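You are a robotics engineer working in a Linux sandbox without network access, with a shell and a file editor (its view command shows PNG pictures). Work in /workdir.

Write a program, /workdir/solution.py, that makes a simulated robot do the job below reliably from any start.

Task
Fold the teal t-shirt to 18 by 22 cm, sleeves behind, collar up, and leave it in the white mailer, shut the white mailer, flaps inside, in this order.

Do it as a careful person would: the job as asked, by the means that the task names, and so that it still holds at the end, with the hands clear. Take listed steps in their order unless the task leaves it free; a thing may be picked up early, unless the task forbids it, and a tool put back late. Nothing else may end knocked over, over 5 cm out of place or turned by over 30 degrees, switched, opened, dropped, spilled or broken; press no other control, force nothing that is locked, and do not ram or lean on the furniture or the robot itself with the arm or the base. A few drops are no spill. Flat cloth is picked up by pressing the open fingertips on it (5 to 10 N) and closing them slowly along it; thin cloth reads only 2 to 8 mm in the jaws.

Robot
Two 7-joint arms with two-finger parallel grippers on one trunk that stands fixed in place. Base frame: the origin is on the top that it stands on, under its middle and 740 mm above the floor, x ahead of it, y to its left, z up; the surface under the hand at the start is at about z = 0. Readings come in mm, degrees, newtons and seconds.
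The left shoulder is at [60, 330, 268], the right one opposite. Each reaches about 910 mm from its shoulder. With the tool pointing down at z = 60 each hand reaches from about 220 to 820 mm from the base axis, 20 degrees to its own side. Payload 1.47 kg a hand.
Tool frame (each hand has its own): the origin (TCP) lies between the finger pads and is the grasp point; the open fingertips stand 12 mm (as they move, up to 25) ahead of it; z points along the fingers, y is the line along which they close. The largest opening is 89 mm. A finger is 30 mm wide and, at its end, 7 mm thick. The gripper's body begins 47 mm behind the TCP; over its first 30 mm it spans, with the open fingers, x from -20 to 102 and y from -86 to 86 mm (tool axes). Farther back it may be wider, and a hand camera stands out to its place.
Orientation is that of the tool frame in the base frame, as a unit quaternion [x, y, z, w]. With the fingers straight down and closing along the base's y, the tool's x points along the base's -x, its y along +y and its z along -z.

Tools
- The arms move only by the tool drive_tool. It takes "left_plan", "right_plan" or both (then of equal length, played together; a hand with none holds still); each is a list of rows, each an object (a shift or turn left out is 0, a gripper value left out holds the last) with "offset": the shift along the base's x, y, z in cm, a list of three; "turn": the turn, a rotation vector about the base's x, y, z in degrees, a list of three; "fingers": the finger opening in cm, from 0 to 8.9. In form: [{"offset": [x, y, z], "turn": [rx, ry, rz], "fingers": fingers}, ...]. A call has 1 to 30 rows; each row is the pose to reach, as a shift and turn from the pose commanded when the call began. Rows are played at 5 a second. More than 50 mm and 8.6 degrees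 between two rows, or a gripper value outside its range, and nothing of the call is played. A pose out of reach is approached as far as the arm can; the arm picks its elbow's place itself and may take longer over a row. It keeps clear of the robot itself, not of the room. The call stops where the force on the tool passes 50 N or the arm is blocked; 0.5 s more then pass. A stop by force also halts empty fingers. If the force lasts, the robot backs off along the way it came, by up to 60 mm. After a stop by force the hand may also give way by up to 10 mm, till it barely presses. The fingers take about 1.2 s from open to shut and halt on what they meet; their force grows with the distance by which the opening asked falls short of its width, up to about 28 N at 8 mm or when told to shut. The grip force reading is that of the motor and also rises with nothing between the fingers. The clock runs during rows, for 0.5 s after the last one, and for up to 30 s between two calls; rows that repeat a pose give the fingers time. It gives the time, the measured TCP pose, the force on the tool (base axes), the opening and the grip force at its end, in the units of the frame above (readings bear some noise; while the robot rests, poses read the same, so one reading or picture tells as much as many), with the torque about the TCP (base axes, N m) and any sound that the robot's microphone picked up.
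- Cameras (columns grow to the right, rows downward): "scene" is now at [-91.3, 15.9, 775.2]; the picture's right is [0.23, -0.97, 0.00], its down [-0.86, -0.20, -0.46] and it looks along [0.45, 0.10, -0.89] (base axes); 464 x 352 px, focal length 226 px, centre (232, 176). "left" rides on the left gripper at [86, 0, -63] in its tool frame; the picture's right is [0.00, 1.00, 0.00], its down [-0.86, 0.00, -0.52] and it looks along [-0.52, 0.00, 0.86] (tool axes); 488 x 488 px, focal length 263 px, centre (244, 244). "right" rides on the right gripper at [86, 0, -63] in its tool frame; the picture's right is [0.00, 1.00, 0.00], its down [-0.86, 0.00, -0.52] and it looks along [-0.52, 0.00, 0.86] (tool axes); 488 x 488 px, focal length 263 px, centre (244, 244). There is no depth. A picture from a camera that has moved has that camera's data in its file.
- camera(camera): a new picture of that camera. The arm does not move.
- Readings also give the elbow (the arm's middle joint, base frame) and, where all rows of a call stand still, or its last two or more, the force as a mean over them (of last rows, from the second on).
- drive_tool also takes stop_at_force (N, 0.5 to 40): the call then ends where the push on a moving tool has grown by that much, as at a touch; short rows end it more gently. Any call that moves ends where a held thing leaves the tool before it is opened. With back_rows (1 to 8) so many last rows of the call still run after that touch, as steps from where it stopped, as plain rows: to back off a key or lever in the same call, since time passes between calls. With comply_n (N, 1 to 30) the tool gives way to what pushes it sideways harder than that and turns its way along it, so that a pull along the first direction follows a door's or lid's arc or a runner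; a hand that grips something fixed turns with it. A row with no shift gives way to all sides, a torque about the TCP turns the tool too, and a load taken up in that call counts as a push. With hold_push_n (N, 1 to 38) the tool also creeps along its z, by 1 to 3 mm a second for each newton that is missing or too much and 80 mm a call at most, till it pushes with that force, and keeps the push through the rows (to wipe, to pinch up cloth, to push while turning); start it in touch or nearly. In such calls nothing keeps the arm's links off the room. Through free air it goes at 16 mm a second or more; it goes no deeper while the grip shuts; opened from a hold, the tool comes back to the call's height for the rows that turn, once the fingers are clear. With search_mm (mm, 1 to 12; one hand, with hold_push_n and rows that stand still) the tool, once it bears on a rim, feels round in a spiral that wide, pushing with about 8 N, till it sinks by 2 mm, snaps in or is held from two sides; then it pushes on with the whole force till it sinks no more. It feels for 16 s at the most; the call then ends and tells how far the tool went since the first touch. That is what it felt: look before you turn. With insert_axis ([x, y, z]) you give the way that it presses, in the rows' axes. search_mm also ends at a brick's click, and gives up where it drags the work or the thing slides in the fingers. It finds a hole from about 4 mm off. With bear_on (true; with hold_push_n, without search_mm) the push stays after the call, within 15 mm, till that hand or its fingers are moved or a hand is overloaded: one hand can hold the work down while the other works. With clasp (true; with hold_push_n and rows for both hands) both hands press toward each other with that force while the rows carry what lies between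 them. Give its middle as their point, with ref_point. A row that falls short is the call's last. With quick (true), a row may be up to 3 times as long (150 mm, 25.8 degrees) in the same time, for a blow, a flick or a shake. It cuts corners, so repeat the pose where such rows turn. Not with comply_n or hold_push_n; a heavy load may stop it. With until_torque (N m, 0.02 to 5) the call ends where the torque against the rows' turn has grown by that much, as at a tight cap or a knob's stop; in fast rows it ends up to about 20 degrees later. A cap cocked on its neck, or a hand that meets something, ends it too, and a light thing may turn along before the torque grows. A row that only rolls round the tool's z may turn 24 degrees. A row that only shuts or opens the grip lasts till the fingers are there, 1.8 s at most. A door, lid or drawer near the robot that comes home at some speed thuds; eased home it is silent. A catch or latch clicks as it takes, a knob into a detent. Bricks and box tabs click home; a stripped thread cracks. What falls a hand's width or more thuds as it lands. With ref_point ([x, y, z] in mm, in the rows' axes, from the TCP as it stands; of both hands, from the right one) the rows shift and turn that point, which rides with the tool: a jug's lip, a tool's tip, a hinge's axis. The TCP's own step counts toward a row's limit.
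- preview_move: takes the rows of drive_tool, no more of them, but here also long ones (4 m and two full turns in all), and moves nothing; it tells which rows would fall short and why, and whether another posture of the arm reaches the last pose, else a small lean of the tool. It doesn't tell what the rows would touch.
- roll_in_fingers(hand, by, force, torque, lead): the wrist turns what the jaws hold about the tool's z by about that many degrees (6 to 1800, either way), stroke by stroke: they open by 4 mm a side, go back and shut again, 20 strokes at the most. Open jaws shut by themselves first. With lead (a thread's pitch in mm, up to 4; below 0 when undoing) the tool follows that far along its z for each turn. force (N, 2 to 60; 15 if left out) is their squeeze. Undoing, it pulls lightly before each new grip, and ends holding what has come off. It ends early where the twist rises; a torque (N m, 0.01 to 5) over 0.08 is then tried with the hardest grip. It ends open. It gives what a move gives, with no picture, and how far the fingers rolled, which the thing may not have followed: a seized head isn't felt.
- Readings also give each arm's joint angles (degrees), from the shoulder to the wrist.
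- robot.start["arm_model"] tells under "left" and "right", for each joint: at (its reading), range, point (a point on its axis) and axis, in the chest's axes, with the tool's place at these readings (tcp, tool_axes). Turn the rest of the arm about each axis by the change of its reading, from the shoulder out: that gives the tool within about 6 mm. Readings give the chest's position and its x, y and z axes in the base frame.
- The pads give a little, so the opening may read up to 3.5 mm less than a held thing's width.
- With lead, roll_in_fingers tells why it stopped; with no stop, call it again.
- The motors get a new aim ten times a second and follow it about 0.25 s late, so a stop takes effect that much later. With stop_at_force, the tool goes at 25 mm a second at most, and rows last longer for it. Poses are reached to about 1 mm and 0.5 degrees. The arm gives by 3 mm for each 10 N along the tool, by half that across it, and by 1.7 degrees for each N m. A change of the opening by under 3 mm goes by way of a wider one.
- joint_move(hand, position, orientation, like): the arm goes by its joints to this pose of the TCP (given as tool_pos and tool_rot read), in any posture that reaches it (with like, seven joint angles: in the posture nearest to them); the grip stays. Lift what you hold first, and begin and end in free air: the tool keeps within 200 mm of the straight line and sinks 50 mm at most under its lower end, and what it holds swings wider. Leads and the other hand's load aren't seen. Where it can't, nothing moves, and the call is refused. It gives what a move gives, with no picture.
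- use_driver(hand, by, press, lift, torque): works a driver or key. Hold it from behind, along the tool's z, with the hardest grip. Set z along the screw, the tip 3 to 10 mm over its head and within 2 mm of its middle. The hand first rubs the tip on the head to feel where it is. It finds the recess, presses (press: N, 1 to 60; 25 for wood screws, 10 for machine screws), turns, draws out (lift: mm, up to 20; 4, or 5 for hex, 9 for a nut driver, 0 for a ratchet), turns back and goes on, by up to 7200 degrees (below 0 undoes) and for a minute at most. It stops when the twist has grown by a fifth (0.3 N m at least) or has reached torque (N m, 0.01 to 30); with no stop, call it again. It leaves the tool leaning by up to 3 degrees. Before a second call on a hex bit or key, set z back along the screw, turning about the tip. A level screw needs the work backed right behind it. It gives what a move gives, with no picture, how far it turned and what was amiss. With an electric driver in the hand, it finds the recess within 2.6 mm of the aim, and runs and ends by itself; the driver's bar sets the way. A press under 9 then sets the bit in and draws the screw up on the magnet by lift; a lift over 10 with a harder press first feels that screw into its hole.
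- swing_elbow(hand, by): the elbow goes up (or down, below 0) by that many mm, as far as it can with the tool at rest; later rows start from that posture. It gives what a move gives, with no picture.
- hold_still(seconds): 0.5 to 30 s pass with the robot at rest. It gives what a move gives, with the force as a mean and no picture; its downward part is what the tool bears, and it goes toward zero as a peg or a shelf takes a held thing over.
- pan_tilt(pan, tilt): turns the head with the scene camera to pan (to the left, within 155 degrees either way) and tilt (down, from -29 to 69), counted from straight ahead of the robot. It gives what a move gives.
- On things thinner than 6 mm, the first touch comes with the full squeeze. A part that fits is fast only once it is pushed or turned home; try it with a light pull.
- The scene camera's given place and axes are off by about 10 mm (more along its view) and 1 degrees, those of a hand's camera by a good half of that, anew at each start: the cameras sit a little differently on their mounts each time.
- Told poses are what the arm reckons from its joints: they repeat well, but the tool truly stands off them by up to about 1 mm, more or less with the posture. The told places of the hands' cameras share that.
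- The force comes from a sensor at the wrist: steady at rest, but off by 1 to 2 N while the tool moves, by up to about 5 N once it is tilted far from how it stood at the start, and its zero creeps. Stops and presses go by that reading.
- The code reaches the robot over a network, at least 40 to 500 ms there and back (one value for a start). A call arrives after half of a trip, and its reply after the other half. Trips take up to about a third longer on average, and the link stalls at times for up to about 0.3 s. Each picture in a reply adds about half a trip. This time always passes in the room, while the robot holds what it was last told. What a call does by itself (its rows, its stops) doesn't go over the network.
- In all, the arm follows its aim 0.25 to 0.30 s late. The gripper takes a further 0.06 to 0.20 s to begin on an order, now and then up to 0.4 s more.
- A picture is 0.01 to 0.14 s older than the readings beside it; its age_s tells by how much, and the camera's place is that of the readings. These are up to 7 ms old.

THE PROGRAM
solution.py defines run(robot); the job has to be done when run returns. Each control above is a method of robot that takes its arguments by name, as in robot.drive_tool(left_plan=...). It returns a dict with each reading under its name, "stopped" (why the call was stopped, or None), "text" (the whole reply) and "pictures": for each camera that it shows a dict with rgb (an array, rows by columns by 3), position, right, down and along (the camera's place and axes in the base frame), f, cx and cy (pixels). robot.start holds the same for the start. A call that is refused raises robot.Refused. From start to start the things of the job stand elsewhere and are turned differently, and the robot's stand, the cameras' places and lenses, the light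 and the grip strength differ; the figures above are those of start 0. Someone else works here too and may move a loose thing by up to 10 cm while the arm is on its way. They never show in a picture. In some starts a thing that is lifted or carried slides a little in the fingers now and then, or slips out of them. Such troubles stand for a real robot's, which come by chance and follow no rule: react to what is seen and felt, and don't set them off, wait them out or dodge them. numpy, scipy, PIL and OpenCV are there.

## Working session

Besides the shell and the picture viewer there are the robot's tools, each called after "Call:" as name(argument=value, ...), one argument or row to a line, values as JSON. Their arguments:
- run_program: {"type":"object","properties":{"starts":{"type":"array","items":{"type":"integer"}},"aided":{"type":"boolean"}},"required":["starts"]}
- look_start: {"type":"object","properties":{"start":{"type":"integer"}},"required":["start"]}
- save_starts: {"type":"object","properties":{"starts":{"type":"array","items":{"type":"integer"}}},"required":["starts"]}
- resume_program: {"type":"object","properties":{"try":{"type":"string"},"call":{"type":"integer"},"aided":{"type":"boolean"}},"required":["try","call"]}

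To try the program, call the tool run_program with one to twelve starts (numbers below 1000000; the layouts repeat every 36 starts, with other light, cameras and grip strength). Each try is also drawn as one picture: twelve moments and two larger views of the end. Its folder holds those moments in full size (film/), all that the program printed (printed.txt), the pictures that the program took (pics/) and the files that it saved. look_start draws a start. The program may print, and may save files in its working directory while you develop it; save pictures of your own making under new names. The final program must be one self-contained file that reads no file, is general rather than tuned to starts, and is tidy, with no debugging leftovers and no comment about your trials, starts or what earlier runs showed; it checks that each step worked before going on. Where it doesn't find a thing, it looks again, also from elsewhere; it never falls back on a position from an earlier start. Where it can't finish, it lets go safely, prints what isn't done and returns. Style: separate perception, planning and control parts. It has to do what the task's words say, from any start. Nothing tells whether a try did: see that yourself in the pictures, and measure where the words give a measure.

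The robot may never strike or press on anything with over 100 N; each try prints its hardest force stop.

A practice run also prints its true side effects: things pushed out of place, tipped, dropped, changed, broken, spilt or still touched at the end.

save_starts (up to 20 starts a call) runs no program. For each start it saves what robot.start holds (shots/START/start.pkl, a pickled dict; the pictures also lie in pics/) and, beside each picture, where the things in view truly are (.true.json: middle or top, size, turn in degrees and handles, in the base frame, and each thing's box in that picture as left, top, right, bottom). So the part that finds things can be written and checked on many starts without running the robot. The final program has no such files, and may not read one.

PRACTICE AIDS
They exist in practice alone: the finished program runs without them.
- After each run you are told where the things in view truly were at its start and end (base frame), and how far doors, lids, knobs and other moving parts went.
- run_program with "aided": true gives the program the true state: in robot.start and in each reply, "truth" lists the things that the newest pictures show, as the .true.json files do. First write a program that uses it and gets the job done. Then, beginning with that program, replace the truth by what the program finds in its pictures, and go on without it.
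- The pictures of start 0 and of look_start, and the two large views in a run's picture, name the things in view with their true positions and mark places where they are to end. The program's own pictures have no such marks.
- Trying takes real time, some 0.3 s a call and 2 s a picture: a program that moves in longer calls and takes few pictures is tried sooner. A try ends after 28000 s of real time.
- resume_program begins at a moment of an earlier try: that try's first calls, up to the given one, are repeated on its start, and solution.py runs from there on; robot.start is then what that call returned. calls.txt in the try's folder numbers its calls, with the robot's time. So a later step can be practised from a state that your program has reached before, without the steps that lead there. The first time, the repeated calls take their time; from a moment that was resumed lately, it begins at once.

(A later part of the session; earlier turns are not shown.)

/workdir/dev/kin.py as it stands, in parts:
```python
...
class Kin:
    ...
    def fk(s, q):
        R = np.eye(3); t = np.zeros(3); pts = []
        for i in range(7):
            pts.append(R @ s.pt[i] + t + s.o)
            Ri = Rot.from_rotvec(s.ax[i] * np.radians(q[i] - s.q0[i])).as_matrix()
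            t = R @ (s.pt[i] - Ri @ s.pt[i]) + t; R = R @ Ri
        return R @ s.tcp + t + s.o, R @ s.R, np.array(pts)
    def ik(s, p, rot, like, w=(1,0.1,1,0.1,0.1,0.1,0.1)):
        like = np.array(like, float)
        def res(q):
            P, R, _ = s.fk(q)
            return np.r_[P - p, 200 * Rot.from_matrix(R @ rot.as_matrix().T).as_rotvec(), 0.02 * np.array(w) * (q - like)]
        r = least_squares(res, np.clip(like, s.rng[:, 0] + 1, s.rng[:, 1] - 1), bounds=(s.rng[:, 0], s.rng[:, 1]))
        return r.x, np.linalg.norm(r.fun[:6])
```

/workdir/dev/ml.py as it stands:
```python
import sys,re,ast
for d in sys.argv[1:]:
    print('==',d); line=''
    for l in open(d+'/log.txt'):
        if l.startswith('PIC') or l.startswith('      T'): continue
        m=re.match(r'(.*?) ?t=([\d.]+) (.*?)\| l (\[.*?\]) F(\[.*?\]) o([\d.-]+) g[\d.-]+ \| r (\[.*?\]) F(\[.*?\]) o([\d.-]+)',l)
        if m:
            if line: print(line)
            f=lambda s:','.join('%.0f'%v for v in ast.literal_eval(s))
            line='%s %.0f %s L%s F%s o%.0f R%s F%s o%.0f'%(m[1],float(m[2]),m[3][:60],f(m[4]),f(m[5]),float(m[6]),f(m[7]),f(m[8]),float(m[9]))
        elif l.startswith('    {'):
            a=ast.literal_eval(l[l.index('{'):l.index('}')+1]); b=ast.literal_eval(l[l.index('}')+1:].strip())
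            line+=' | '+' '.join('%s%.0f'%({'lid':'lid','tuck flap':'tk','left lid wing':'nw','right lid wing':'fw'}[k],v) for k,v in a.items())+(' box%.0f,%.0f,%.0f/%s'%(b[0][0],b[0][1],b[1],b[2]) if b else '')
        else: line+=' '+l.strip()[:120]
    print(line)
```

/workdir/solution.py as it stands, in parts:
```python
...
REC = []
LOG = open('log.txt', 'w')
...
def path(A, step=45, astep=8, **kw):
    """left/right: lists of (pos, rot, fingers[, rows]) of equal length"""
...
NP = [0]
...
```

Call:
run_program(
  starts=[6,11],
  aided=true,
)

```text
start 6: the program ran to its end; ended at 105 s after 56 calls; force stops 0; side effects: none; picture: runs/012_start6/film.png
truly, at the start (base frame, mm): white mailer inside top [316.0, 380.0, 3.0], turned 90.0 degrees; teal t-shirt middle [178.0, -54.0, 26.0], its own corners (two of the hem, then the upper outer ends) [[160.0, -46.0, 1.0], [194.0, -105.0, 1.0], [216.0, -141.0, 5.0], [112.0, 19.0, 1.0]], the middle of its top edge [178.0, -169.0, 1.0], 24% lying open; white mailer middle [320.0, 380.0, 2.0], turned 90.0 degrees; white mailer tuck flap middle [206.0, 380.0, 310.0], turned to 0.0 degrees (shut 90.0, open 0.0); white mailer lid middle [206.0, 380.0, 172.0], turned to -0.0 degrees (shut 90.0, open 0.0); white mailer right wall top middle [320.0, 520.0, 60.0], turned to 89.6 degrees (shut 90.0, open 0.0); white mailer front wall middle [434.0, 380.0, 30.0], turned to 90.0 degrees (shut 90.0, open 0.0); white mailer right inner wall middle [320.0, 516.0, 31.0], turned to 89.7 degrees (shut 90.0, open 0.0); white mailer right outer wall middle [320.0, 523.0, 31.0], turned to 89.5 degrees (shut 90.0, open 0.0); white mailer left lid wing middle [206.0, 226.0, 180.0], turned to -0.0 degrees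 (shut 90.0, open 0.0); white mailer left wall top middle [320.0, 240.0, 60.0], turned to 89.6 degrees (shut 90.0, open 0.0); white mailer back wall middle [206.0, 380.0, 31.0], turned to 90.0 degrees (shut 90.0, open 0.0); white mailer left inner wall middle [320.0, 244.0, 31.0], turned to 89.7 degrees (shut 90.0, open 0.0); white mailer left outer wall middle [320.0, 236.0, 31.0], turned to 89.5 degrees (shut 90.0, open 0.0); pencil tin middle [345.0, 710.0, 8.0], turned 86.0 degrees; cable box middle [265.0, 710.0, 9.0], turned 90.0 degrees
truly, at the end (base frame, mm): teal t-shirt middle [178.0, -54.0, 26.0], its own corners (two of the hem, then the upper outer ends) [[160.0, -46.0, 1.0], [194.0, -105.0, 1.0], [216.0, -141.0, 5.0], [112.0, 19.0, 1.0]], the middle of its top edge [178.0, -169.0, 1.0], 24% lying open; white mailer left wall top middle [326.0, 243.0, 60.0], turned to 90.7 degrees (shut 90.0, open 0.0); white mailer left lid wing middle [333.0, 251.0, 34.0], turned to 87.7 degrees (shut 90.0, open 0.0); white mailer left inner wall middle [326.0, 247.0, 31.0], turned to 89.7 degrees (shut 90.0, open 0.0); white mailer left outer wall middle [326.0, 240.0, 31.0], turned to 89.6 degrees (shut 90.0, open 0.0); white mailer lid middle [322.0, 383.0, 57.0], turned to 90.4 degrees (shut 90.0, open 0.0); white mailer tuck flap middle [428.0, 386.0, 29.0], turned to 103.6 degrees (shut 90.0, open 0.0); white mailer front wall middle [437.0, 386.0, 30.0], turned to 89.6 degrees (shut 90.0, open 0.0); white mailer back wall middle [209.0, 381.0, 31.0], turned to 91.1 degrees (shut 90.0, open 0.0); white mailer right wall top middle [319.0, 524.0, 60.0], turned to 89.6 degrees (shut 90.0, open 0.0); white mailer right lid wing middle [326.0, 516.0, 34.0], turned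 to 89.7 degrees (shut 90.0, open 0.0); white mailer right inner wall middle [319.0, 520.0, 31.0], turned to 89.7 degrees (shut 90.0, open 0.0); white mailer right outer wall middle [319.0, 527.0, 31.0], turned to 89.5 degrees (shut 90.0, open 0.0); pencil tin middle [345.0, 710.0, 8.0], turned 86.0 degrees; cable box middle [265.0, 710.0, 9.0], turned 90.0 degrees
truly, parts that move: white mailer tuck flap turns from 90 (shut) to 0 (open) degrees: 0 at the start, 0 to 172 on the way, 103.6 at the end; white mailer lid turns from 90 (shut) to 0 (open) degrees: -0 at the start, -0 to 90.5 on the way, 90.4 at the end; white mailer right wall top turns from 90 (shut) to 0 (open) degrees: 89.6 at the start, 89.6 to 89.6 on the way, 89.6 at the end; white mailer front wall turns from 90 (shut) to 0 (open) degrees: 90 at the start, 89.6 to 90 on the way, 89.6 at the end; white mailer right inner wall turns from 90 (shut) to 0 (open) degrees: 89.7 at the start, 89.7 to 89.7 on the way, 89.7 at the end; white mailer right outer wall turns from 90 (shut) to 0 (open) degrees: 89.5 at the start, 89.5 to 89.5 on the way, 89.5 at the end; white mailer left lid wing turns from 90 (shut) to 0 (open) degrees: -0 at the start, -0.6 to 90.9 on the way, 87.7 at the end; white mailer left wall top turns from 90 (shut) to 0 (open) degrees: 89.6 at the start, 89.6 to 90.7 on the way, 90.7 at the end

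start 11: the program ran to its end; ended at 70 s after 36 calls; force stops 1, the hardest at 52 N; side effects: return box lid is still touched; return box flap is still touched; return box left dust is still touched; picture: runs/012_start11/film.png
truly, at the start (base frame, mm): white mailer inside top [316.0, 380.0, 3.0], turned 90.0 degrees; teal t-shirt middle [178.0, -54.0, 26.0], its own corners (two of the hem, then the upper outer ends) [[160.0, -46.0, 1.0], [194.0, -105.0, 1.0], [216.0, -141.0, 5.0], [112.0, 19.0, 1.0]], the middle of its top edge [178.0, -169.0, 1.0], 24% lying open; white mailer middle [320.0, 380.0, 2.0], turned 90.0 degrees; white mailer tuck flap middle [206.0, 380.0, 310.0], turned to 0.0 degrees (shut 90.0, open 0.0); white mailer lid middle [206.0, 380.0, 172.0], turned to -0.0 degrees (shut 90.0, open 0.0); white mailer right lid wing middle [206.0, 534.0, 180.0], turned to -0.0 degrees (shut 90.0, open 0.0); white mailer right wall top middle [320.0, 520.0, 60.0], turned to 89.6 degrees (shut 90.0, open 0.0); white mailer left lid wing middle [206.0, 226.0, 180.0], turned to -0.0 degrees (shut 90.0, open 0.0); white mailer right inner wall middle [320.0, 516.0, 31.0], turned to 89.7 degrees (shut 90.0, open 0.0); white mailer right outer wall middle [320.0, 523.0, 31.0], turned to 89.5 degrees (shut 90.0, open 0.0); white mailer front wall middle [434.0, 380.0, 30.0], turned to 90.0 degrees (shut 90.0, open 0.0); white mailer left wall top middle [320.0, 240.0, 60.0], turned to 89.6 degrees (shut 90.0, open 0.0); white mailer back wall middle [206.0, 380.0, 31.0], turned to 90.0 degrees (shut 90.0, open 0.0); white mailer left outer wall middle [320.0, 236.0, 31.0], turned to 89.5 degrees (shut 90.0, open 0.0); white mailer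 left inner wall middle [320.0, 244.0, 31.0], turned to 89.7 degrees (shut 90.0, open 0.0); white mailer left back ear middle [259.0, 240.0, 29.0], turned to 89.8 degrees (shut 90.0, open 0.0)
truly, at the end (base frame, mm): white mailer inside top [316.0, 387.0, 8.0], turned 90.0 degrees; teal t-shirt middle [178.0, -54.0, 26.0], its own corners (two of the hem, then the upper outer ends) [[160.0, -46.0, 1.0], [194.0, -105.0, 1.0], [216.0, -141.0, 5.0], [112.0, 19.0, 1.0]], the middle of its top edge [178.0, -169.0, 1.0], 24% lying open; white mailer middle [320.0, 387.0, 7.0], turned 90.0 degrees; white mailer left lid wing middle [314.0, 254.0, 134.0], turned to 87.2 degrees (shut 90.0, open 0.0); white mailer tuck flap middle [360.0, 387.0, 200.0], turned to 172.0 degrees (shut 90.0, open 0.0); white mailer left wall top middle [323.0, 247.0, 65.0], turned to 89.6 degrees (shut 90.0, open 0.0); white mailer left outer wall middle [321.0, 244.0, 36.0], turned to 89.5 degrees (shut 90.0, open 0.0); white mailer left inner wall middle [321.0, 251.0, 36.0], turned to 89.7 degrees (shut 90.0, open 0.0); white mailer lid middle [293.0, 387.0, 145.0], turned to 44.4 degrees (shut 90.0, open 0.0); white mailer front wall middle [435.0, 387.0, 30.0], turned to 89.8 degrees (shut 90.0, open 0.0); white mailer back wall middle [208.0, 387.0, 41.0], turned to 91.0 degrees (shut 90.0, open 0.0)
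truly, parts that move: white mailer tuck flap turns from 90 (shut) to 0 (open) degrees: 0 at the start, 0 to 172 on the way, 172 at the end; white mailer lid turns from 90 (shut) to 0 (open) degrees: -0 at the start, -0 to 44.5 on the way, 44.4 at the end; white mailer right lid wing turns from 90 (shut) to 0 (open) degrees: -0 at the start, -0.3 to 149.3 on the way, 82.7 at the end; white mailer right wall top turns from 90 (shut) to 0 (open) degrees: 89.6 at the start, 89.6 to 94.9 on the way, 94.9 at the end; white mailer left lid wing turns from 90 (shut) to 0 (open) degrees: -0 at the start, -1 to 90.3 on the way, 87.2 at the end; white mailer right inner wall turns from 90 (shut) to 0 (open) degrees: 89.7 at the start, 85.4 to 89.7 on the way, 85.4 at the end; white mailer right outer wall turns from 90 (shut) to 0 (open) degrees: 89.5 at the start, 89.5 to 89.5 on the way, 89.5 at the end; white mailer front wall turns from 90 (shut) to 0 (open) degrees: 90 at the start, 89.8 to 90 on the way, 89.8 at the end
```

```bash
cd /workdir; python3 dev/ml.py runs/012_start6 | tail -n +8; python3 dev/ml.py runs/012_start11 | tail -14
```

```text
ease 31   L332,554,219 F-2,-2,-0 o24 R240,243,195 F0,-0,1 o3 | lid12 tk1 nw1 fw60 box322,384,90/0
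stage2 36   L238,493,213 F-0,1,-1 o50 R239,243,196 F-2,-2,2 o3 | lid12 tk1 nw-0 fw152 box317,386,91/0
pinch 37   L246,494,211 F-4,-1,3 o10 R241,243,195 F0,1,0 o3 | lid13 tk1 nw-0 fw172 box319,385,91/0
free 40   L276,579,204 F-2,-1,0 o76 R240,243,195 F-0,1,1 o3 | lid12 tk1 nw-0 fw90 box320,385,90/0
to tuck 46   L269,316,314 F-0,-0,-0 o3 R240,243,195 F-0,0,1 o3
turn40 48   L291,316,300 F-1,-2,-0 o3 R240,243,195 F0,1,1 o3
turn96 52   L296,316,265 F-2,-4,2 o3 R240,243,195 F-0,1,0 o3
ease 56   L346,316,323 F-2,-2,0 o24 R240,243,195 F-0,0,1 o3 | lid12 tk48 nw-0 fw90 box320,385,90/0
stage2 60   L252,316,260 F3,-0,4 o50 R239,243,195 F-2,0,0 o3 | lid12 tk152 nw0 fw90 box319,385,90/0
pinch 62   L258,316,256 F0,0,0 o9 R240,243,196 F-0,0,1 o3 | lid12 tk172 nw-0 fw90 box321,385,90/0
roff 65   L258,316,256 F-1,-0,1 o9 R224,190,215 F0,0,0 o0
sweep 68   L260,317,256 F2,4,0 o10 R278,214,202 F-2,-4,1 o0 | lid12 tk172 nw72 fw90 box324,387,91/0
sweep 70   L259,317,256 F0,4,1 o10 R278,225,201 F0,-4,0 o0 | lid12 tk172 nw88 fw90 box323,387,91/0
lower34 72   L322,317,227 F-2,3,3 o9 R322,226,168 F1,-4,0 o0 | lid32 tk172 nw91 fw90 box321,386,90/0
lower42 74   L344,317,209 F-2,3,2 o9 R336,226,152 F1,-3,0 o0 | lid40 tk172 nw91 fw90 box320,386,90/0
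lower50 75   L363,317,188 F-2,3,2 o9 R347,226,133 F1,-4,0 o0 | lid48 tk172 nw90 fw90 box320,386,90/0
back 77   L363,316,188 F-1,-1,1 o9 R343,179,135 F0,0,0 o0 | lid49 tk172 nw85 box319,385,90/0
lower62 78   L386,316,152 F-0,-2,2 o9 R344,179,135 F0,0,0 o0 | lid61 tk172 nw87 box319,384,90/0
press 81   L387,317,152 F1,-0,0 o9 R323,247,148 F-4,-2,6 o0
release 86   L489,441,260 F-0,-0,0 o86 R325,246,145 F-0,0,2 o0 | lid63 tk104 nw88 fw90 box319,384,91/0
shut74 88   L489,441,260 F-0,-0,0 o86 R338,246,118 F-0,1,2 o0 | lid75 tk104 nw88 fw90 box321,383,91/0
shut80 90   L489,441,260 F-0,-0,0 o86 R342,246,104 F-1,1,2 o0 | lid80 tk103 nw88 fw90 box321,383,91/0
shut91 92   L489,441,260 F-0,0,0 o86 R346,248,80 F-2,-1,6 o0 | lid90 tk105 nw88 fw90 box323,384,91/0
off 94   L489,441,260 F-0,-0,0 o86 R345,246,140 F-0,0,0 o0 | lid90 tk104 nw88 fw90 box323,383,91/0 | lid90 tk104 nw88 fw90 box323,383,91/0 | lid90 tk104 nw88 fw90 box323,383,91/0
stage2 34   L266,507,217 F3,5,-1 o0 R238,241,196 F-2,-5,2 o3 | lid12 tk1 nw-1 fw149 box314,387,92/0
back 37   L272,596,215 F1,0,0 o0 R240,243,196 F0,1,1 o3 | lid12 tk1 nw-1 fw78 box318,385,91/0
to tuck 43   L269,315,314 F-1,0,0 o3 R240,243,196 F1,1,1 o3
turn40 45   L291,315,300 F-1,0,0 o3 R240,243,196 F1,1,3 o3
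turn96 48   L296,315,265 F-1,1,1 o3 R240,242,196 F2,1,1 o3
ease 52   L347,315,324 F0,1,0 o24 R240,242,196 F0,0,2 o3 | lid13 tk47 nw-0 fw78 box319,384,90/0
stage2 56   L252,315,260 F4,1,4 o51 R239,242,196 F-2,-1,3 o3 | lid12 tk150 nw-0 fw78 box318,384,90/0
pinch 58   L258,315,256 F-1,1,0 o9 R241,242,196 F1,0,2 o3 | lid13 tk172 nw-0 fw78 box320,384,90/0
roff 61   L259,315,257 F0,-0,0 o9 R223,191,216 F0,0,1 o0
sweep 63   L260,316,257 F3,4,0 o10 R278,213,202 F-1,-4,2 o0 | lid11 tk172 nw70 fw78 box324,387,91/0
sweep 65   L259,316,257 F0,5,1 o9 R279,224,201 F1,-4,1 o0 | lid12 tk172 nw89 fw78 box323,387,91/0
lower34 67   L322,316,227 F-1,5,3 o9 R322,225,168 F1,-4,1 o0 | lid32 tk172 nw90 fw78 box320,386,90/0
lower42 68   L343,316,210 F-1,4,3 o9 R335,225,152 F1,-4,1 o0 | lid40 tk172 nw90 fw79 box320,386,90/0
lower50 70 stopped in row 2 (left hand): the force on the tool passed i L363,318,203 F1,3,0 o9 R348,224,136 F-1,-2,1 o0 | lid44 tk172 nw87 fw83 box320,387,90/3
```

```bash
cd /workdir; cat > dev/core.py <<'EOF'
import numpy as np
import cv2
from scipy import ndimage as ndi
from scipy.optimize import least_squares
from scipy.spatial.transform import Rotation as Rot

HANDS = ('left', 'right')
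SHOULDER = {'left': np.array([60., 330., 268.]), 'right': np.array([60., -330., 268.])}
UP = np.array([0., 0., 1.])
TIP = 24.0


def unit(v):
    v = np.asarray(v, float)
    return v / max(np.linalg.norm(v), 1e-9)


def heading(v):
    return np.degrees(np.arctan2(v[1], v[0]))


def direction(angle):
    return np.array([np.cos(np.radians(angle)), np.sin(np.radians(angle))])


def spin(axis, angle):
    return Rot.from_rotvec(unit(axis) * np.radians(angle))


def frame(z, x):
    z = unit(z)
    x = unit(x - z * (np.asarray(x, float) @ z))
    return Rot.from_matrix(np.c_[x, np.cross(z, x), z])


def down(camera):
    """Fingers straight down, the hand camera standing out toward the given heading."""
    return frame(-UP, np.r_[direction(camera), 0])


def posture(hand, pos, rot):
    """Shoulder-to-wrist distance and the elbow's x for a tool pose (arm in one upright plane)."""
    z = rot.apply(UP)
    back = np.asarray(pos, float) - 247 * z - SHOULDER[hand]
    out = unit(np.r_[back[:2], 0])
    wrist = back - 76 * unit(np.cross(z, np.cross(UP, out)))
    d = np.linalg.norm(wrist)
    rise = np.arctan2(wrist[2], wrist @ out) + np.arccos(np.clip((297 ** 2 + d * d - 351 ** 2) / (2 * 297 * d), -1, 1))
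    return d, SHOULDER[hand][0] + 297 * np.cos(rise) * out[0]


def reaching(hand, pos, camera, about_jaws=False):
    """The most upright tool orientation with which the arm reaches pos at ease."""
    base = down(camera)
    axis = base.apply([0, 1, 0]) if about_jaws else np.cross(np.asarray(pos, float) - SHOULDER[hand], UP)
    best = None
    for lean in sorted(np.arange(-85, 86, 2.5), key=abs):
        rot = spin(axis, lean) * base
        d, elbow = posture(hand, pos, rot)
        miss = max(d - 600, 0) + max(170 - d, 0) + max(-40 - elbow, 0)
        if miss == 0:
            return rot
        if best is None or miss < best[0]:
            best = miss, rot
    return best[1]


class Arms:
    def __init__(self, robot):
        self.robot = robot
        self.last = robot.start
        self.pos, self.rot = {}, {}
        self.sync()

    def sync(self, hands=HANDS):
        for h in hands:
            self.pos[h] = np.array(self.last[h + '_tool_pos'], float)
            self.rot[h] = Rot.from_quat(self.last[h + '_tool_rot'])

    def move(self, left=None, right=None, step=45, quick=False, tag='', **options):
        """Each hand gets a list of waypoints (position, orientation, opening, rows); None keeps a value."""
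        routes = {h: r for h, r in (('left', left), ('right', right)) if r is not None}
        turn = 8.3
        if quick:
            step, turn = 90, 17
            options['quick'] = True
        now = {h: (self.pos[h], self.rot[h]) for h in routes}
        rows = {h: [] for h in routes}
        for i in range(max(map(len, routes.values()))):
            n, legs = 1, {}
            for h, route in routes.items():
                pos, rot, opening, least = (tuple(route[i] if i < len(route) else ()) + (None,) * 4)[:4]
                pos = now[h][0] if pos is None else np.array(pos, float)
                rot = now[h][1] if rot is None else rot
                legs[h] = pos, rot, opening, (rot * now[h][1].inv()).as_rotvec()
                n = max(n, least or 1, int(np.ceil(np.linalg.norm(pos - now[h][0]) / step - 1e-6)),
                        int(np.ceil(np.degrees(np.linalg.norm(legs[h][3])) / turn)))
            for h, (pos, rot, opening, vec) in legs.items():
                p0, r0 = now[h]
                rows[h] += [(p0 + (pos - p0) * k / n, Rot.from_rotvec(vec * k / n) * r0, opening) for k in range(1, n + 1)]
                now[h] = pos, rot
        total = len(next(iter(rows.values())))
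        for a in range(0, total, 30):
            plans = {h + '_plan': [self._row(h, *r) for r in rows[h][a:a + 30]] for h in rows}
            self.last = self.robot.drive_tool(**plans, **options)
            brief(self.last, tag)
            if self.last['stopped']:
                self.sync(rows)
                return False
            for h in rows:
                self.pos[h], self.rot[h] = rows[h][a:a + 30][-1][:2]
        return True

    def _row(self, hand, pos, rot, opening):
        row = {'offset': ((pos - self.pos[hand]) / 10).tolist(),
               'turn': (rot * self.rot[hand].inv()).as_rotvec(degrees=True).tolist()}
        if opening is not None:
            row['fingers'] = opening / 10
        return row

    def joint_move(self, hand, pos, rot, like):
        self.last = self.robot.joint_move(hand=hand, position=[float(v) for v in pos], orientation=rot.as_quat().tolist(), like=like)
        brief(self.last, 'joint')
        self.sync([hand])

    def opening(self, hand):
        return self.last[hand + '_opening']

    def look(self, camera, tag=''):
        r = self.robot.camera(camera=camera)
        keep(r, camera, tag, self)
        return r['pictures'][camera]


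def project(pic, points):
    d = np.asarray(points, float) - pic['position']
    z = np.maximum(d @ pic['along'], 1.0)
    return np.stack([pic['cx'] + pic['f'] * (d @ pic['right']) / z, pic['cy'] + pic['f'] * (d @ pic['down']) / z], -1)


def teal(rgb):
    f = cv2.GaussianBlur(rgb.astype(np.float32), (0, 0), 0.8) + 3
    r, g, b = f[..., 0], f[..., 1], f[..., 2]
    return ((g - r) / (g + r) > 0.17) & (b / g > 0.7) & (b / g < 1.3)


def largest(mask):
    labels, n = ndi.label(mask)
    if n == 0:
        return mask
    return labels == 1 + np.argmax(ndi.sum(mask, labels, range(1, n + 1)))


CELL = 2.0
ORIGIN = np.array([-40., -520.])
GRID = np.stack(np.meshgrid(np.arange(310), np.arange(420), indexing='ij'), -1) * CELL + ORIGIN


def resample(pic, points, image):
    uv = project(pic, points).astype(np.float32) - 0.5
    return cv2.remap(image, uv[..., 0], uv[..., 1], cv2.INTER_LINEAR)


def shirt_map(pic, z=4):
    pts = np.dstack([GRID, np.full(GRID.shape[:2], float(z))])
    return ndi.binary_fill_holes(largest(resample(pic, pts, teal(pic['rgb']).astype(np.float32)) > 0.5))
EOF
cat > dev/dbg.py <<'EOF'


import time, pickle
T0 = time.time(); REC = []; LOG = open('log.txt', 'w'); NP = [0]; TRUTH = {}
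def log(*a):
    print(*a, file=LOG, flush=True)
def i3(v): return ','.join('%.0f' % x for x in v)
def brief(r, tag=''):
    log('%s t%.0f %s' % (tag, r['time_s'], (r['stopped'] or '')[:80]), *['%s %s F%s o%.1f' % (h[0].upper(), i3(r[h + '_tool_pos']), i3(r[h + '_force']), r[h + '_opening']) for h in HANDS], 'real%.0f' % (time.time() - T0))
    REC.append({k: v for k, v in r.items() if k not in ('pictures', 'truth')}); pickle.dump(REC, open('rec.pkl', 'wb'))
    for l in r['text'].split('\n'):
        if 'reach' in l or 'leant' in l: log('   !!', l[:200])
def keep(r, cam, tag, arms):
    NP[0] += 1
    for t in r.get('truth') or []: TRUTH[t['name']] = t
    s = [t for t in r.get('truth') or [] if 'shirt' in t['name']]
    m = {t['name'].replace('white mailer', '').strip(): t for t in r.get('truth') or [] if 'mailer' in t['name']}
    log('PIC', NP[0], cam, tag, *(['|'.join(i3(c) for c in s[0]['own_corners']), 'neck', i3(s[0]['neck']), 'open', s[0]['lies_open'], 'top', s[0]['top_z']] if s else []),
        *['%s %.0f' % (k, m[k]['now']) for k in ('lid', 'tuck flap', 'left lid wing', 'right lid wing') if k in m and abs(m[k]['now']) > 1], *(['box', i3(m['']['centre']), m['']['yaw']] if '' in m else []))
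    pickle.dump({'pic': r['pictures'][cam], 'truth': r.get('truth'), 'read': {k: v for k, v in arms.last.items() if k not in ('pictures', 'truth')}}, open('p%02d_%s_%s.pkl' % (NP[0], cam, tag), 'wb'))
def which(robot):
    f = robot.start['pictures']['scene']['f']
    return {226.2: 0, 194.1: 1, 238.8: 2, 217.0: 3, 186.9: 4, 191.2: 5, 178.8: 6, 196.9: 7, 200.3: 8, 176.9: 9, 230.5: 10, 203.9: 11}.get(round(f, 1), -1)
EOF
cat > dev/c1.py <<'EOF'


OUT = {'left': 90, 'right': -90}
SIDE = {'left': 1, 'right': -1}
OTHER = {'left': 'right', 'right': 'left'}
def at(h, pos, cam=None, o=None, n=None):
    return pos, reaching(h, pos, OUT[h] if cam is None else cam), o, n
def pinch(A, spots, o=44):
    routes = {}
    for h, (p, cam) in spots.items():
        R = reaching(h, [p[0], p[1], 25], cam, about_jaws=True); z = R.apply(UP); x = R.apply([1, 0, 0])
        lift = 15 * abs(x[2])
        g = np.r_[p, 0] - 23 * z + [0, 0, lift + 0.5]
        routes[h] = [(g + [0, 0, 70], R, o), (g + [0, 0, 22], None, o, 2), (g + [0, 0, 5], None, o, 1), (g, None, o, 2)]
    A.move(tag='down', **routes)
    A.move(tag='shut', **{h: [(None, None, 0)] for h in spots})
def far_tip(mask, root, inset=18):
    P = GRID[mask]
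    e = P[np.argmax(np.linalg.norm(P - root, axis=1))]
    u = unit(e - P[np.linalg.norm(P - e, axis=1) < 45].mean(0))
    log('tip', i3(e), u.round(2))
    return e - inset * u, u
def cam_for(h, u, p):
    az = heading(np.asarray(p) - SHOULDER[h][:2])
    want = OUT[h] + np.clip((heading(u) - OUT[h] + 180) % 360 - 180, -45, 45)
    return az + np.clip(want - az, -160, 160)
def hang_and_trail(A, h):
    s = SIDE[h]; o = OTHER[h]; p = A.pos[h]
    top = np.array([350., -110 - s * 190, 545]) if h == 'left' else np.array([350., 90, 545])
    wait = [400., 260, 430] if o == 'left' else [330., -560, 330]
    A.move(tag='hang', **{h: [at(h, [max(p[0], 300), p[1], 200]), at(h, [350, (p[1] + top[1]) / 2, 420]), at(h, top)], o: [at(o, wait, o=44)]})
    A.look('scene', 'hang')
    e = [350., -400, 130] if h == 'right' else [370., 130, 150]
    e2 = [350., -480, 130] if h == 'right' else [400., 230, 150]
    view = [370., 30, 260] if o == 'left' else [370., -250, 260]
    A.move(tag='trail', step=40, **{h: [at(h, top + [0, s * 15, -40]), at(h, (top + e) / 2 - [0, 0, 20]), at(h, e), at(h, e2)], o: [(), (), (), at(o, np.array(view) + [0, -s * 60, 40])]})
    pic = A.look(o, 'trail')
    p, u = far_tip(shirt_map(pic), A.pos[h][:2])
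    pinch(A, {o: (p, cam_for(o, u, p))})
def stretch(A):
    A.move(tag='both', left=[at('left', [350, 90, 250]), at('left', [340, 80, 430])], right=[at('right', [350, -310, 250]), at('right', [340, -310, 430])])
    A.move(tag='stretch', left=[([340, 150, 430],)], right=[([340, -380, 430],)], stop_at_force=2.5)
    return A.look('scene', 'stretch')
def drop_depth(pic, A):
    yl, yr, z = A.pos['left'][1], A.pos['right'][1], A.pos['left'][2]
    ys, zs = np.meshgrid(np.linspace(yr, yl, 100), np.arange(z, 0, -4.))
    m = resample(pic, np.dstack([np.full(ys.shape, 340.), ys, zs]), ndi.binary_fill_holes(largest(teal(pic['rgb']))).astype(np.float32)) > 0.5
    rows = np.flatnonzero(m.any(1)); low = m[max(rows[-1] - 15, 0):rows[-1] + 1].any(0)
    log('hang', z - zs[rows[-1], 0], 'width', low.sum(), 'mid', np.flatnonzero(low).mean())
    return low.sum() / 100, np.flatnonzero(low).mean() / 100
def run(robot):
    k = which(robot)
    A = Arms(robot)
    A.joint_move('right', [330, -100, 300], down(0), [40, -10, 0, 90, 0, 90, 40])
    A.joint_move('left', [400, 260, 430], down(90), [-12, -15, 0, 95, 0, 100, -102])
    robot.pan_tilt(pan=-12, tilt=50)
    m = shirt_map(A.look('right', 'heap'), 15)
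    P = GRID[m]; c = P.mean(0)
    ok = m & (GRID[..., 0] > (200 if k in (0, 5) else 105))
    p, u = far_tip(ok, c, 22)
    if k in (2, 4):
        p, u = np.array(TRUTH['teal t-shirt']['own_corners'][3][:2]) + [2, -8], direction(90)
        pinch(A, {'right': (p, 60)})
        A.move(tag='out', right=[([190, -20, 120], down(0))])
    else:
        pinch(A, {'right': (p, heading(u))})
    hang_and_trail(A, 'right')
    if k in (0, 5):
        A.move(tag='drop', right=[([350, -400, 70],), (None, None, 44), ([350, -450, 200],)])
        hang_and_trail(A, 'left')
    pic = stretch(A)
    w, mid = drop_depth(pic, A)
    if w < 0.35:
        free = 'left' if mid > 0.5 else 'right'; span = A.pos['left'][1] - A.pos['right'][1] - 15
        yl, yr = 110, 110 - span
        A.move(tag='side', step=40, left=[at('left', [250, yl, 400]), at('left', [540, yl, 90])], right=[at('right', [250, yr, 400]), at('right', [540, yr, 90])])
        y = yr + mid * span
        A.move(tag='letgo', **{free: [([480, A.pos[free][1] - SIDE[free] * 30, 60],), (None, None, 44), at(free, [330, y + SIDE[free] * 60, 280])]})
        pic = A.look(free, 'side')
        p, u = far_tip(shirt_map(pic), np.array([900, y]))
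        pinch(A, {free: (p, cam_for(free, u, p))})
        pic = stretch(A); drop_depth(pic, A)
    span = A.pos['left'][1] - A.pos['right'][1] - 6
    yl, yr = 110, 110 - span
    way = [(520, 430), (525, 300), (340, 55), (240, 36)]
    A.move(tag='lay', step=36, left=[at('left', [x, yl, z], 60) for x, z in way], right=[at('right', [x, yr, z], -60) for x, z in way])
    A.look('scene', 'laid')
    A.move(tag='letgo', left=[(None, None, 44), ([300, yl - 20, 200],), at('left', [400, 260, 430])], right=[(None, None, 44), ([270, yr, 150],), at('right', [400, -120, 400], 0, 89)])
    A.look('right', 'top'); A.look('scene', 'top')
EOF
cat dev/core.py dev/dbg.py dev/c1.py > solution.py
cat > dev/mock.py <<'EOF'
"""dry run of solution.py against a fake robot: checks row limits and reach; pictures are those of the start"""
import sys, pickle, os, numpy as np, importlib.util
from scipy.spatial.transform import Rotation as Rot
sys.path.insert(0, '/workdir/dev')
from kin import Kin
class Refused(Exception): pass
class Mock:
    Refused = Refused
    def __init__(s, k):
        s.start = pickle.load(open('/workdir/shots/%d/start.pkl' % k, 'rb')); s.r = {k: v for k, v in s.start.items() if k != 'pictures'}
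        s.K = {h: Kin(s.start, h) for h in ('left', 'right')}; s.q = {h: np.array(s.start[h + '_joint angles']) for h in s.K}; s.r['text'] = ''; s.r['stopped'] = None
        import json, glob
        s.truth = sum([(lambda d: d if isinstance(d, list) else d['things'])(json.load(open(f))) for f in glob.glob('/workdir/shots/%d/pics/*.true.json' % k)], [])
    def setpose(s, h, p, R, what):
        q, e = s.K[h].ik(p, R, s.q[h]); s.q[h] = q
        el = s.K[h].fk(q)[2][3]
        if e > 3 or el[0] < -75 or abs(q[2]) > 35: s.bad.append('%s %s %s err%.0f elbow%s q%s' % (what, h, p.round(), e, el.round(), q.round()))
        s.r[h + '_tool_pos'] = list(p); s.r[h + '_tool_rot'] = list(R.as_quat())
    def drive_tool(s, quick=False, **kw):
        s.bad = []; n = 0
        for h in s.K:
            plan = kw.get(h + '_plan')
            if not plan: continue
            p0 = np.array(s.r[h + '_tool_pos']); R0 = Rot.from_quat(s.r[h + '_tool_rot']); pp, RR = p0, R0; n = len(plan)
            for i, row in enumerate(plan):
                p = p0 + np.array(row['offset']) * 10; R = Rot.from_rotvec(row['turn'], degrees=True) * R0
                assert np.linalg.norm(p - pp) <= (150 if quick else 50) and np.degrees((R * RR.inv()).magnitude()) <= (25.8 if quick else 8.6)
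                pp, RR = p, R
                if i % 2 or i == n - 1: s.setpose(h, p, R, 't%.0f' % s.r['time_s'])
                if 'fingers' in row: s.r[h + '_opening'] = max(row['fingers'] * 10, 4)
        for b in s.bad[:1] + s.bad[1:][-1:]: print(b)
        s.r['time_s'] += n * 0.2 + 0.7
        return dict(s.r)
    def joint_move(s, hand, position, orientation, like):
        s.bad = []; s.q[hand] = np.array(like, float); s.setpose(hand, np.array(position), Rot.from_quat(orientation), 'jm'); s.r['time_s'] += 3.5
        print('jm', hand, s.q[hand].round(), s.bad); return dict(s.r)
    def pan_tilt(s, **k): return dict(s.r)
    def hold_still(s, seconds): s.r['time_s'] += seconds; return dict(s.r)
    def camera(s, camera): return {'pictures': {camera: s.start['pictures']['scene']}, 'truth': s.truth}
def load(path='/workdir/solution.py'):
    os.makedirs('/tmp/mock', exist_ok=True); os.chdir('/tmp/mock')
    spec = importlib.util.spec_from_file_location('sol', path); m = importlib.util.module_from_spec(spec); spec.loader.exec_module(m); return m
if __name__ == '__main__':
    m = load(); r = Mock(int(sys.argv[1])); m.run(r); print('time', r.r['time_s'])
EOF
python3 dev/mock.py 0; python3 dev/mock.py 2; cat /tmp/mock/log.txt | cut -c1-120
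```

```text
jm right [ 40. -24.   0. 129.   0.  76.  40.] []
jm left [ -4. -22.  12. 105.   4.  97.  97.] []
t16 right [ 350. -480.  130.] err0 elbow[ -13. -371.  554.] q[  8. -24. -36. 153. -18.  48.  77.]
t21 left [230.  68. 197.] err0 elbow[-87. 339. 527.] q[ 16. -37.  37. 149.  24.  65. 119.]
t21 left [89. 46. 24.] err0 elbow[ 16. 307. 561.] q[ 34. -10.  56. 166.  23.  22. 144.]
t25 left [89. 46. 24.] err0 elbow[ 16. 307. 561.] q[ 34. -10.  56. 166.  23.  22. 144.]
t28 left [149.  46.  74.] err0 elbow[-33. 333. 551.] q[ 28. -23.  50. 161.  30.  38. 131.]
t28 right [ 330. -560.  330.] err0 elbow[ -54. -379.  538.] q[  9. -32. -37. 123. -19.  84.  68.]
t32 left [ 350. -285.  505.] err0 elbow[159. 228. 529.] q[ 30.  21.  48.  68. -22.  58. 165.]
t32 right [ 330. -560.  330.] err0 elbow[ -54. -379.  538.] q[  9. -32. -37. 123. -19.  84.  68.]
t38 right [ 256. -216.  198.] err0 elbow[ -85. -432.  507.] q[ 34. -47.  -2. 159.  -4.  72. 125.]
jm right [ 40. -24.   0. 129.   0.  76.  40.] []
jm left [ 163.  -86.  -14.   92.  -68.  165. -175.] []
t18 right [ 350. -480.  130.] err0 elbow[ -13. -371.  554.] q[  8. -24. -36. 153. -18.  48.  77.]
t24 left [235.  57. 197.] err0 elbow[342. 333. 173.] q[ 172. -116.  -45.  138.  -74.  139. -151.]
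t24 left [100.  24.  24.] err0 elbow[328. 353. 141.] q[ 164. -116.  -88.  155. -100.  114. -147.]
t27 left [100.  24.  24.] err0 elbow[328. 353. 141.] q[ 164. -116.  -88.  155. -100.  114. -147.]
t28 left [162.  41.  80.] err0 elbow[339. 396. 188.] q[ 157. -108.  -75.  153.  -86.  113. -152.]
t28 left [340.  80. 430.] err0 elbow[305. 396. 424.] q[ 157.  -66.  -43.   94.  -54.  129. -175.]
joint t4  L 356,531,344 F0,0,0 o88.7 R 330,-100,300 F0,0,0 o88.7 real0
joint t7  L 400,260,430 F0,0,0 o88.7 R 330,-100,300 F0,0,0 o88.7 real0
PIC 1 right heap 160,-46,1|194,-105,1|216,-141,5|112,19,1 neck 178,-169,1 open 0.24 top 73.0 box 356,318,2 85.0
tip 206,-188 [ 0.34 -0.94]
down t10  L 400,260,430 F0,0,0 o88.7 R 114,11,24 F0,0,0 o44.0 real0
shut t11  L 400,260,430 F0,0,0 o88.7 R 114,11,24 F0,0,0 o4.0 real0
out t14  L 400,260,430 F0,0,0 o88.7 R 190,-20,120 F0,0,0 o4.0 real0
hang t18  L 400,260,430 F0,0,0 o44.0 R 350,90,545 F0,0,0 o4.0 real1
PIC 2 scene hang 160,-46,1|194,-105,1|216,-141,5|112,19,1 neck 178,-169,1 open 0.24 top 73.0 box 356,318,2 85.0
trail t24  L 370,90,300 F0,0,0 o44.0 R 350,-480,130 F0,0,0 o4.0 real1
PIC 3 left trail 160,-46,1|194,-105,1|216,-141,5|112,19,1 neck 178,-169,1 open 0.24 top 73.0 box 356,318,2 85.0
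tip 86,36 [-0.76  0.66]
down t27  L 100,24,24 F0,0,0 o44.0 R 350,-480,130 F0,0,0 o4.0 real1
shut t28  L 100,24,24 F0,0,0 o4.0 R 350,-480,130 F0,0,0 o4.0 real1
both t31  L 340,80,430 F0,0,0 o4.0 R 340,-310,430 F0,0,0 o4.0 real2
stretch t32  L 340,150,430 F0,0,0 o4.0 R 340,-380,430 F0,0,0 o4.0 real2
PIC 4 scene stretch 160,-46,1|194,-105,1|216,-141,5|112,19,1 neck 178,-169,1 open 0.24 top 73.0 box 356,318,2 85.0Traceback (most recent call last):
  File "/workdir/dev/mock.py", line 44, in <module>
    m = load(); r = Mock(int(sys.argv[1])); m.run(r); print('time', r.r['time_s'])
                                            ~~~~~^^^
  File "/workdir/solution.py", line 261, in run
    w, mid = drop_depth(pic, A)
             ~~~~~~~~~~^^^^^^^^
  File "/workdir/solution.py", line 237, in drop_depth
    rows = np.flatnonzero(m.any(1)); low = m[max(rows[-1] - 15, 0):rows[-1] + 1].any(0)
                                                 ~~~~^^^^
IndexError: index -1 is out of bounds for axis 0 with size 0
Traceback (most recent call last):
  File "/workdir/dev/mock.py", line 44, in <module>
    m = load(); r = Mock(int(sys.argv[1])); m.run(r); print('time', r.r['time_s'])
                                            ~~~~~^^^
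  File "/workdir/solution.py", line 261, in run
    w, mid = drop_depth(pic, A)
             ~~~~~~~~~~^^^^^^^^
  File "/workdir/solution.py", line 237, in drop_depth
    rows = np.flatnonzero(m.any(1)); low = m[max(rows[-1] - 15, 0):rows[-1] + 1].any(0)
                                                 ~~~~^^^^
IndexError: index -1 is out of bounds for axis 0 with size 0
```

```bash
cd /workdir; sed -i 's/\[-12, -15, 0, 95, 0, 100, -102\]/[12, -15, 0, 95, 0, 100, 102]/' dev/c1.py
python3 - <<'EOF'
s=open('dev/c1.py').read()
s=s.replace("    rows = np.flatnonzero(m.any(1)); low","    if not m.any(): return 0.2, 0.7\n    rows = np.flatnonzero(m.any(1)); low")
open('dev/c1.py','w').write(s)
s=open('dev/mock.py').read()
s=s.replace("q, e = s.K[h].ik(p, R, s.q[h]); s.q[h] = q","l = s.q[h].copy(); l[2] = 0; q, e = s.K[h].ik(p, R, l, w=(.05, .05, 3, .05, .05, .05, .05)); s.q[h] = q")
open('dev/mock.py','w').write(s)
EOF
cat dev/core.py dev/dbg.py dev/c1.py > solution.py; python3 dev/mock.py 0
```

```text
jm right [ 40. -24.   0. 129.   0.  76.  40.] []
jm left [ 12. -22.  -0. 105.   0.  97. 102.] []
t38 right [ 313. -263.  249.] err0 elbow[ -81. -369.  527.] q[ 16. -40.   0. 147.  -1.  77. 106.]
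t38 right [ 256. -216.  198.] err0 elbow[ -90. -424.  507.] q[ 32. -47.   0. 159.  -2.  72. 124.]
t66 right [ 309. -326.  225.] err0 elbow[ -76. -327.  533.] q[ -1. -37.   0. 149.   2.  77.  40.]
time 69.7
```

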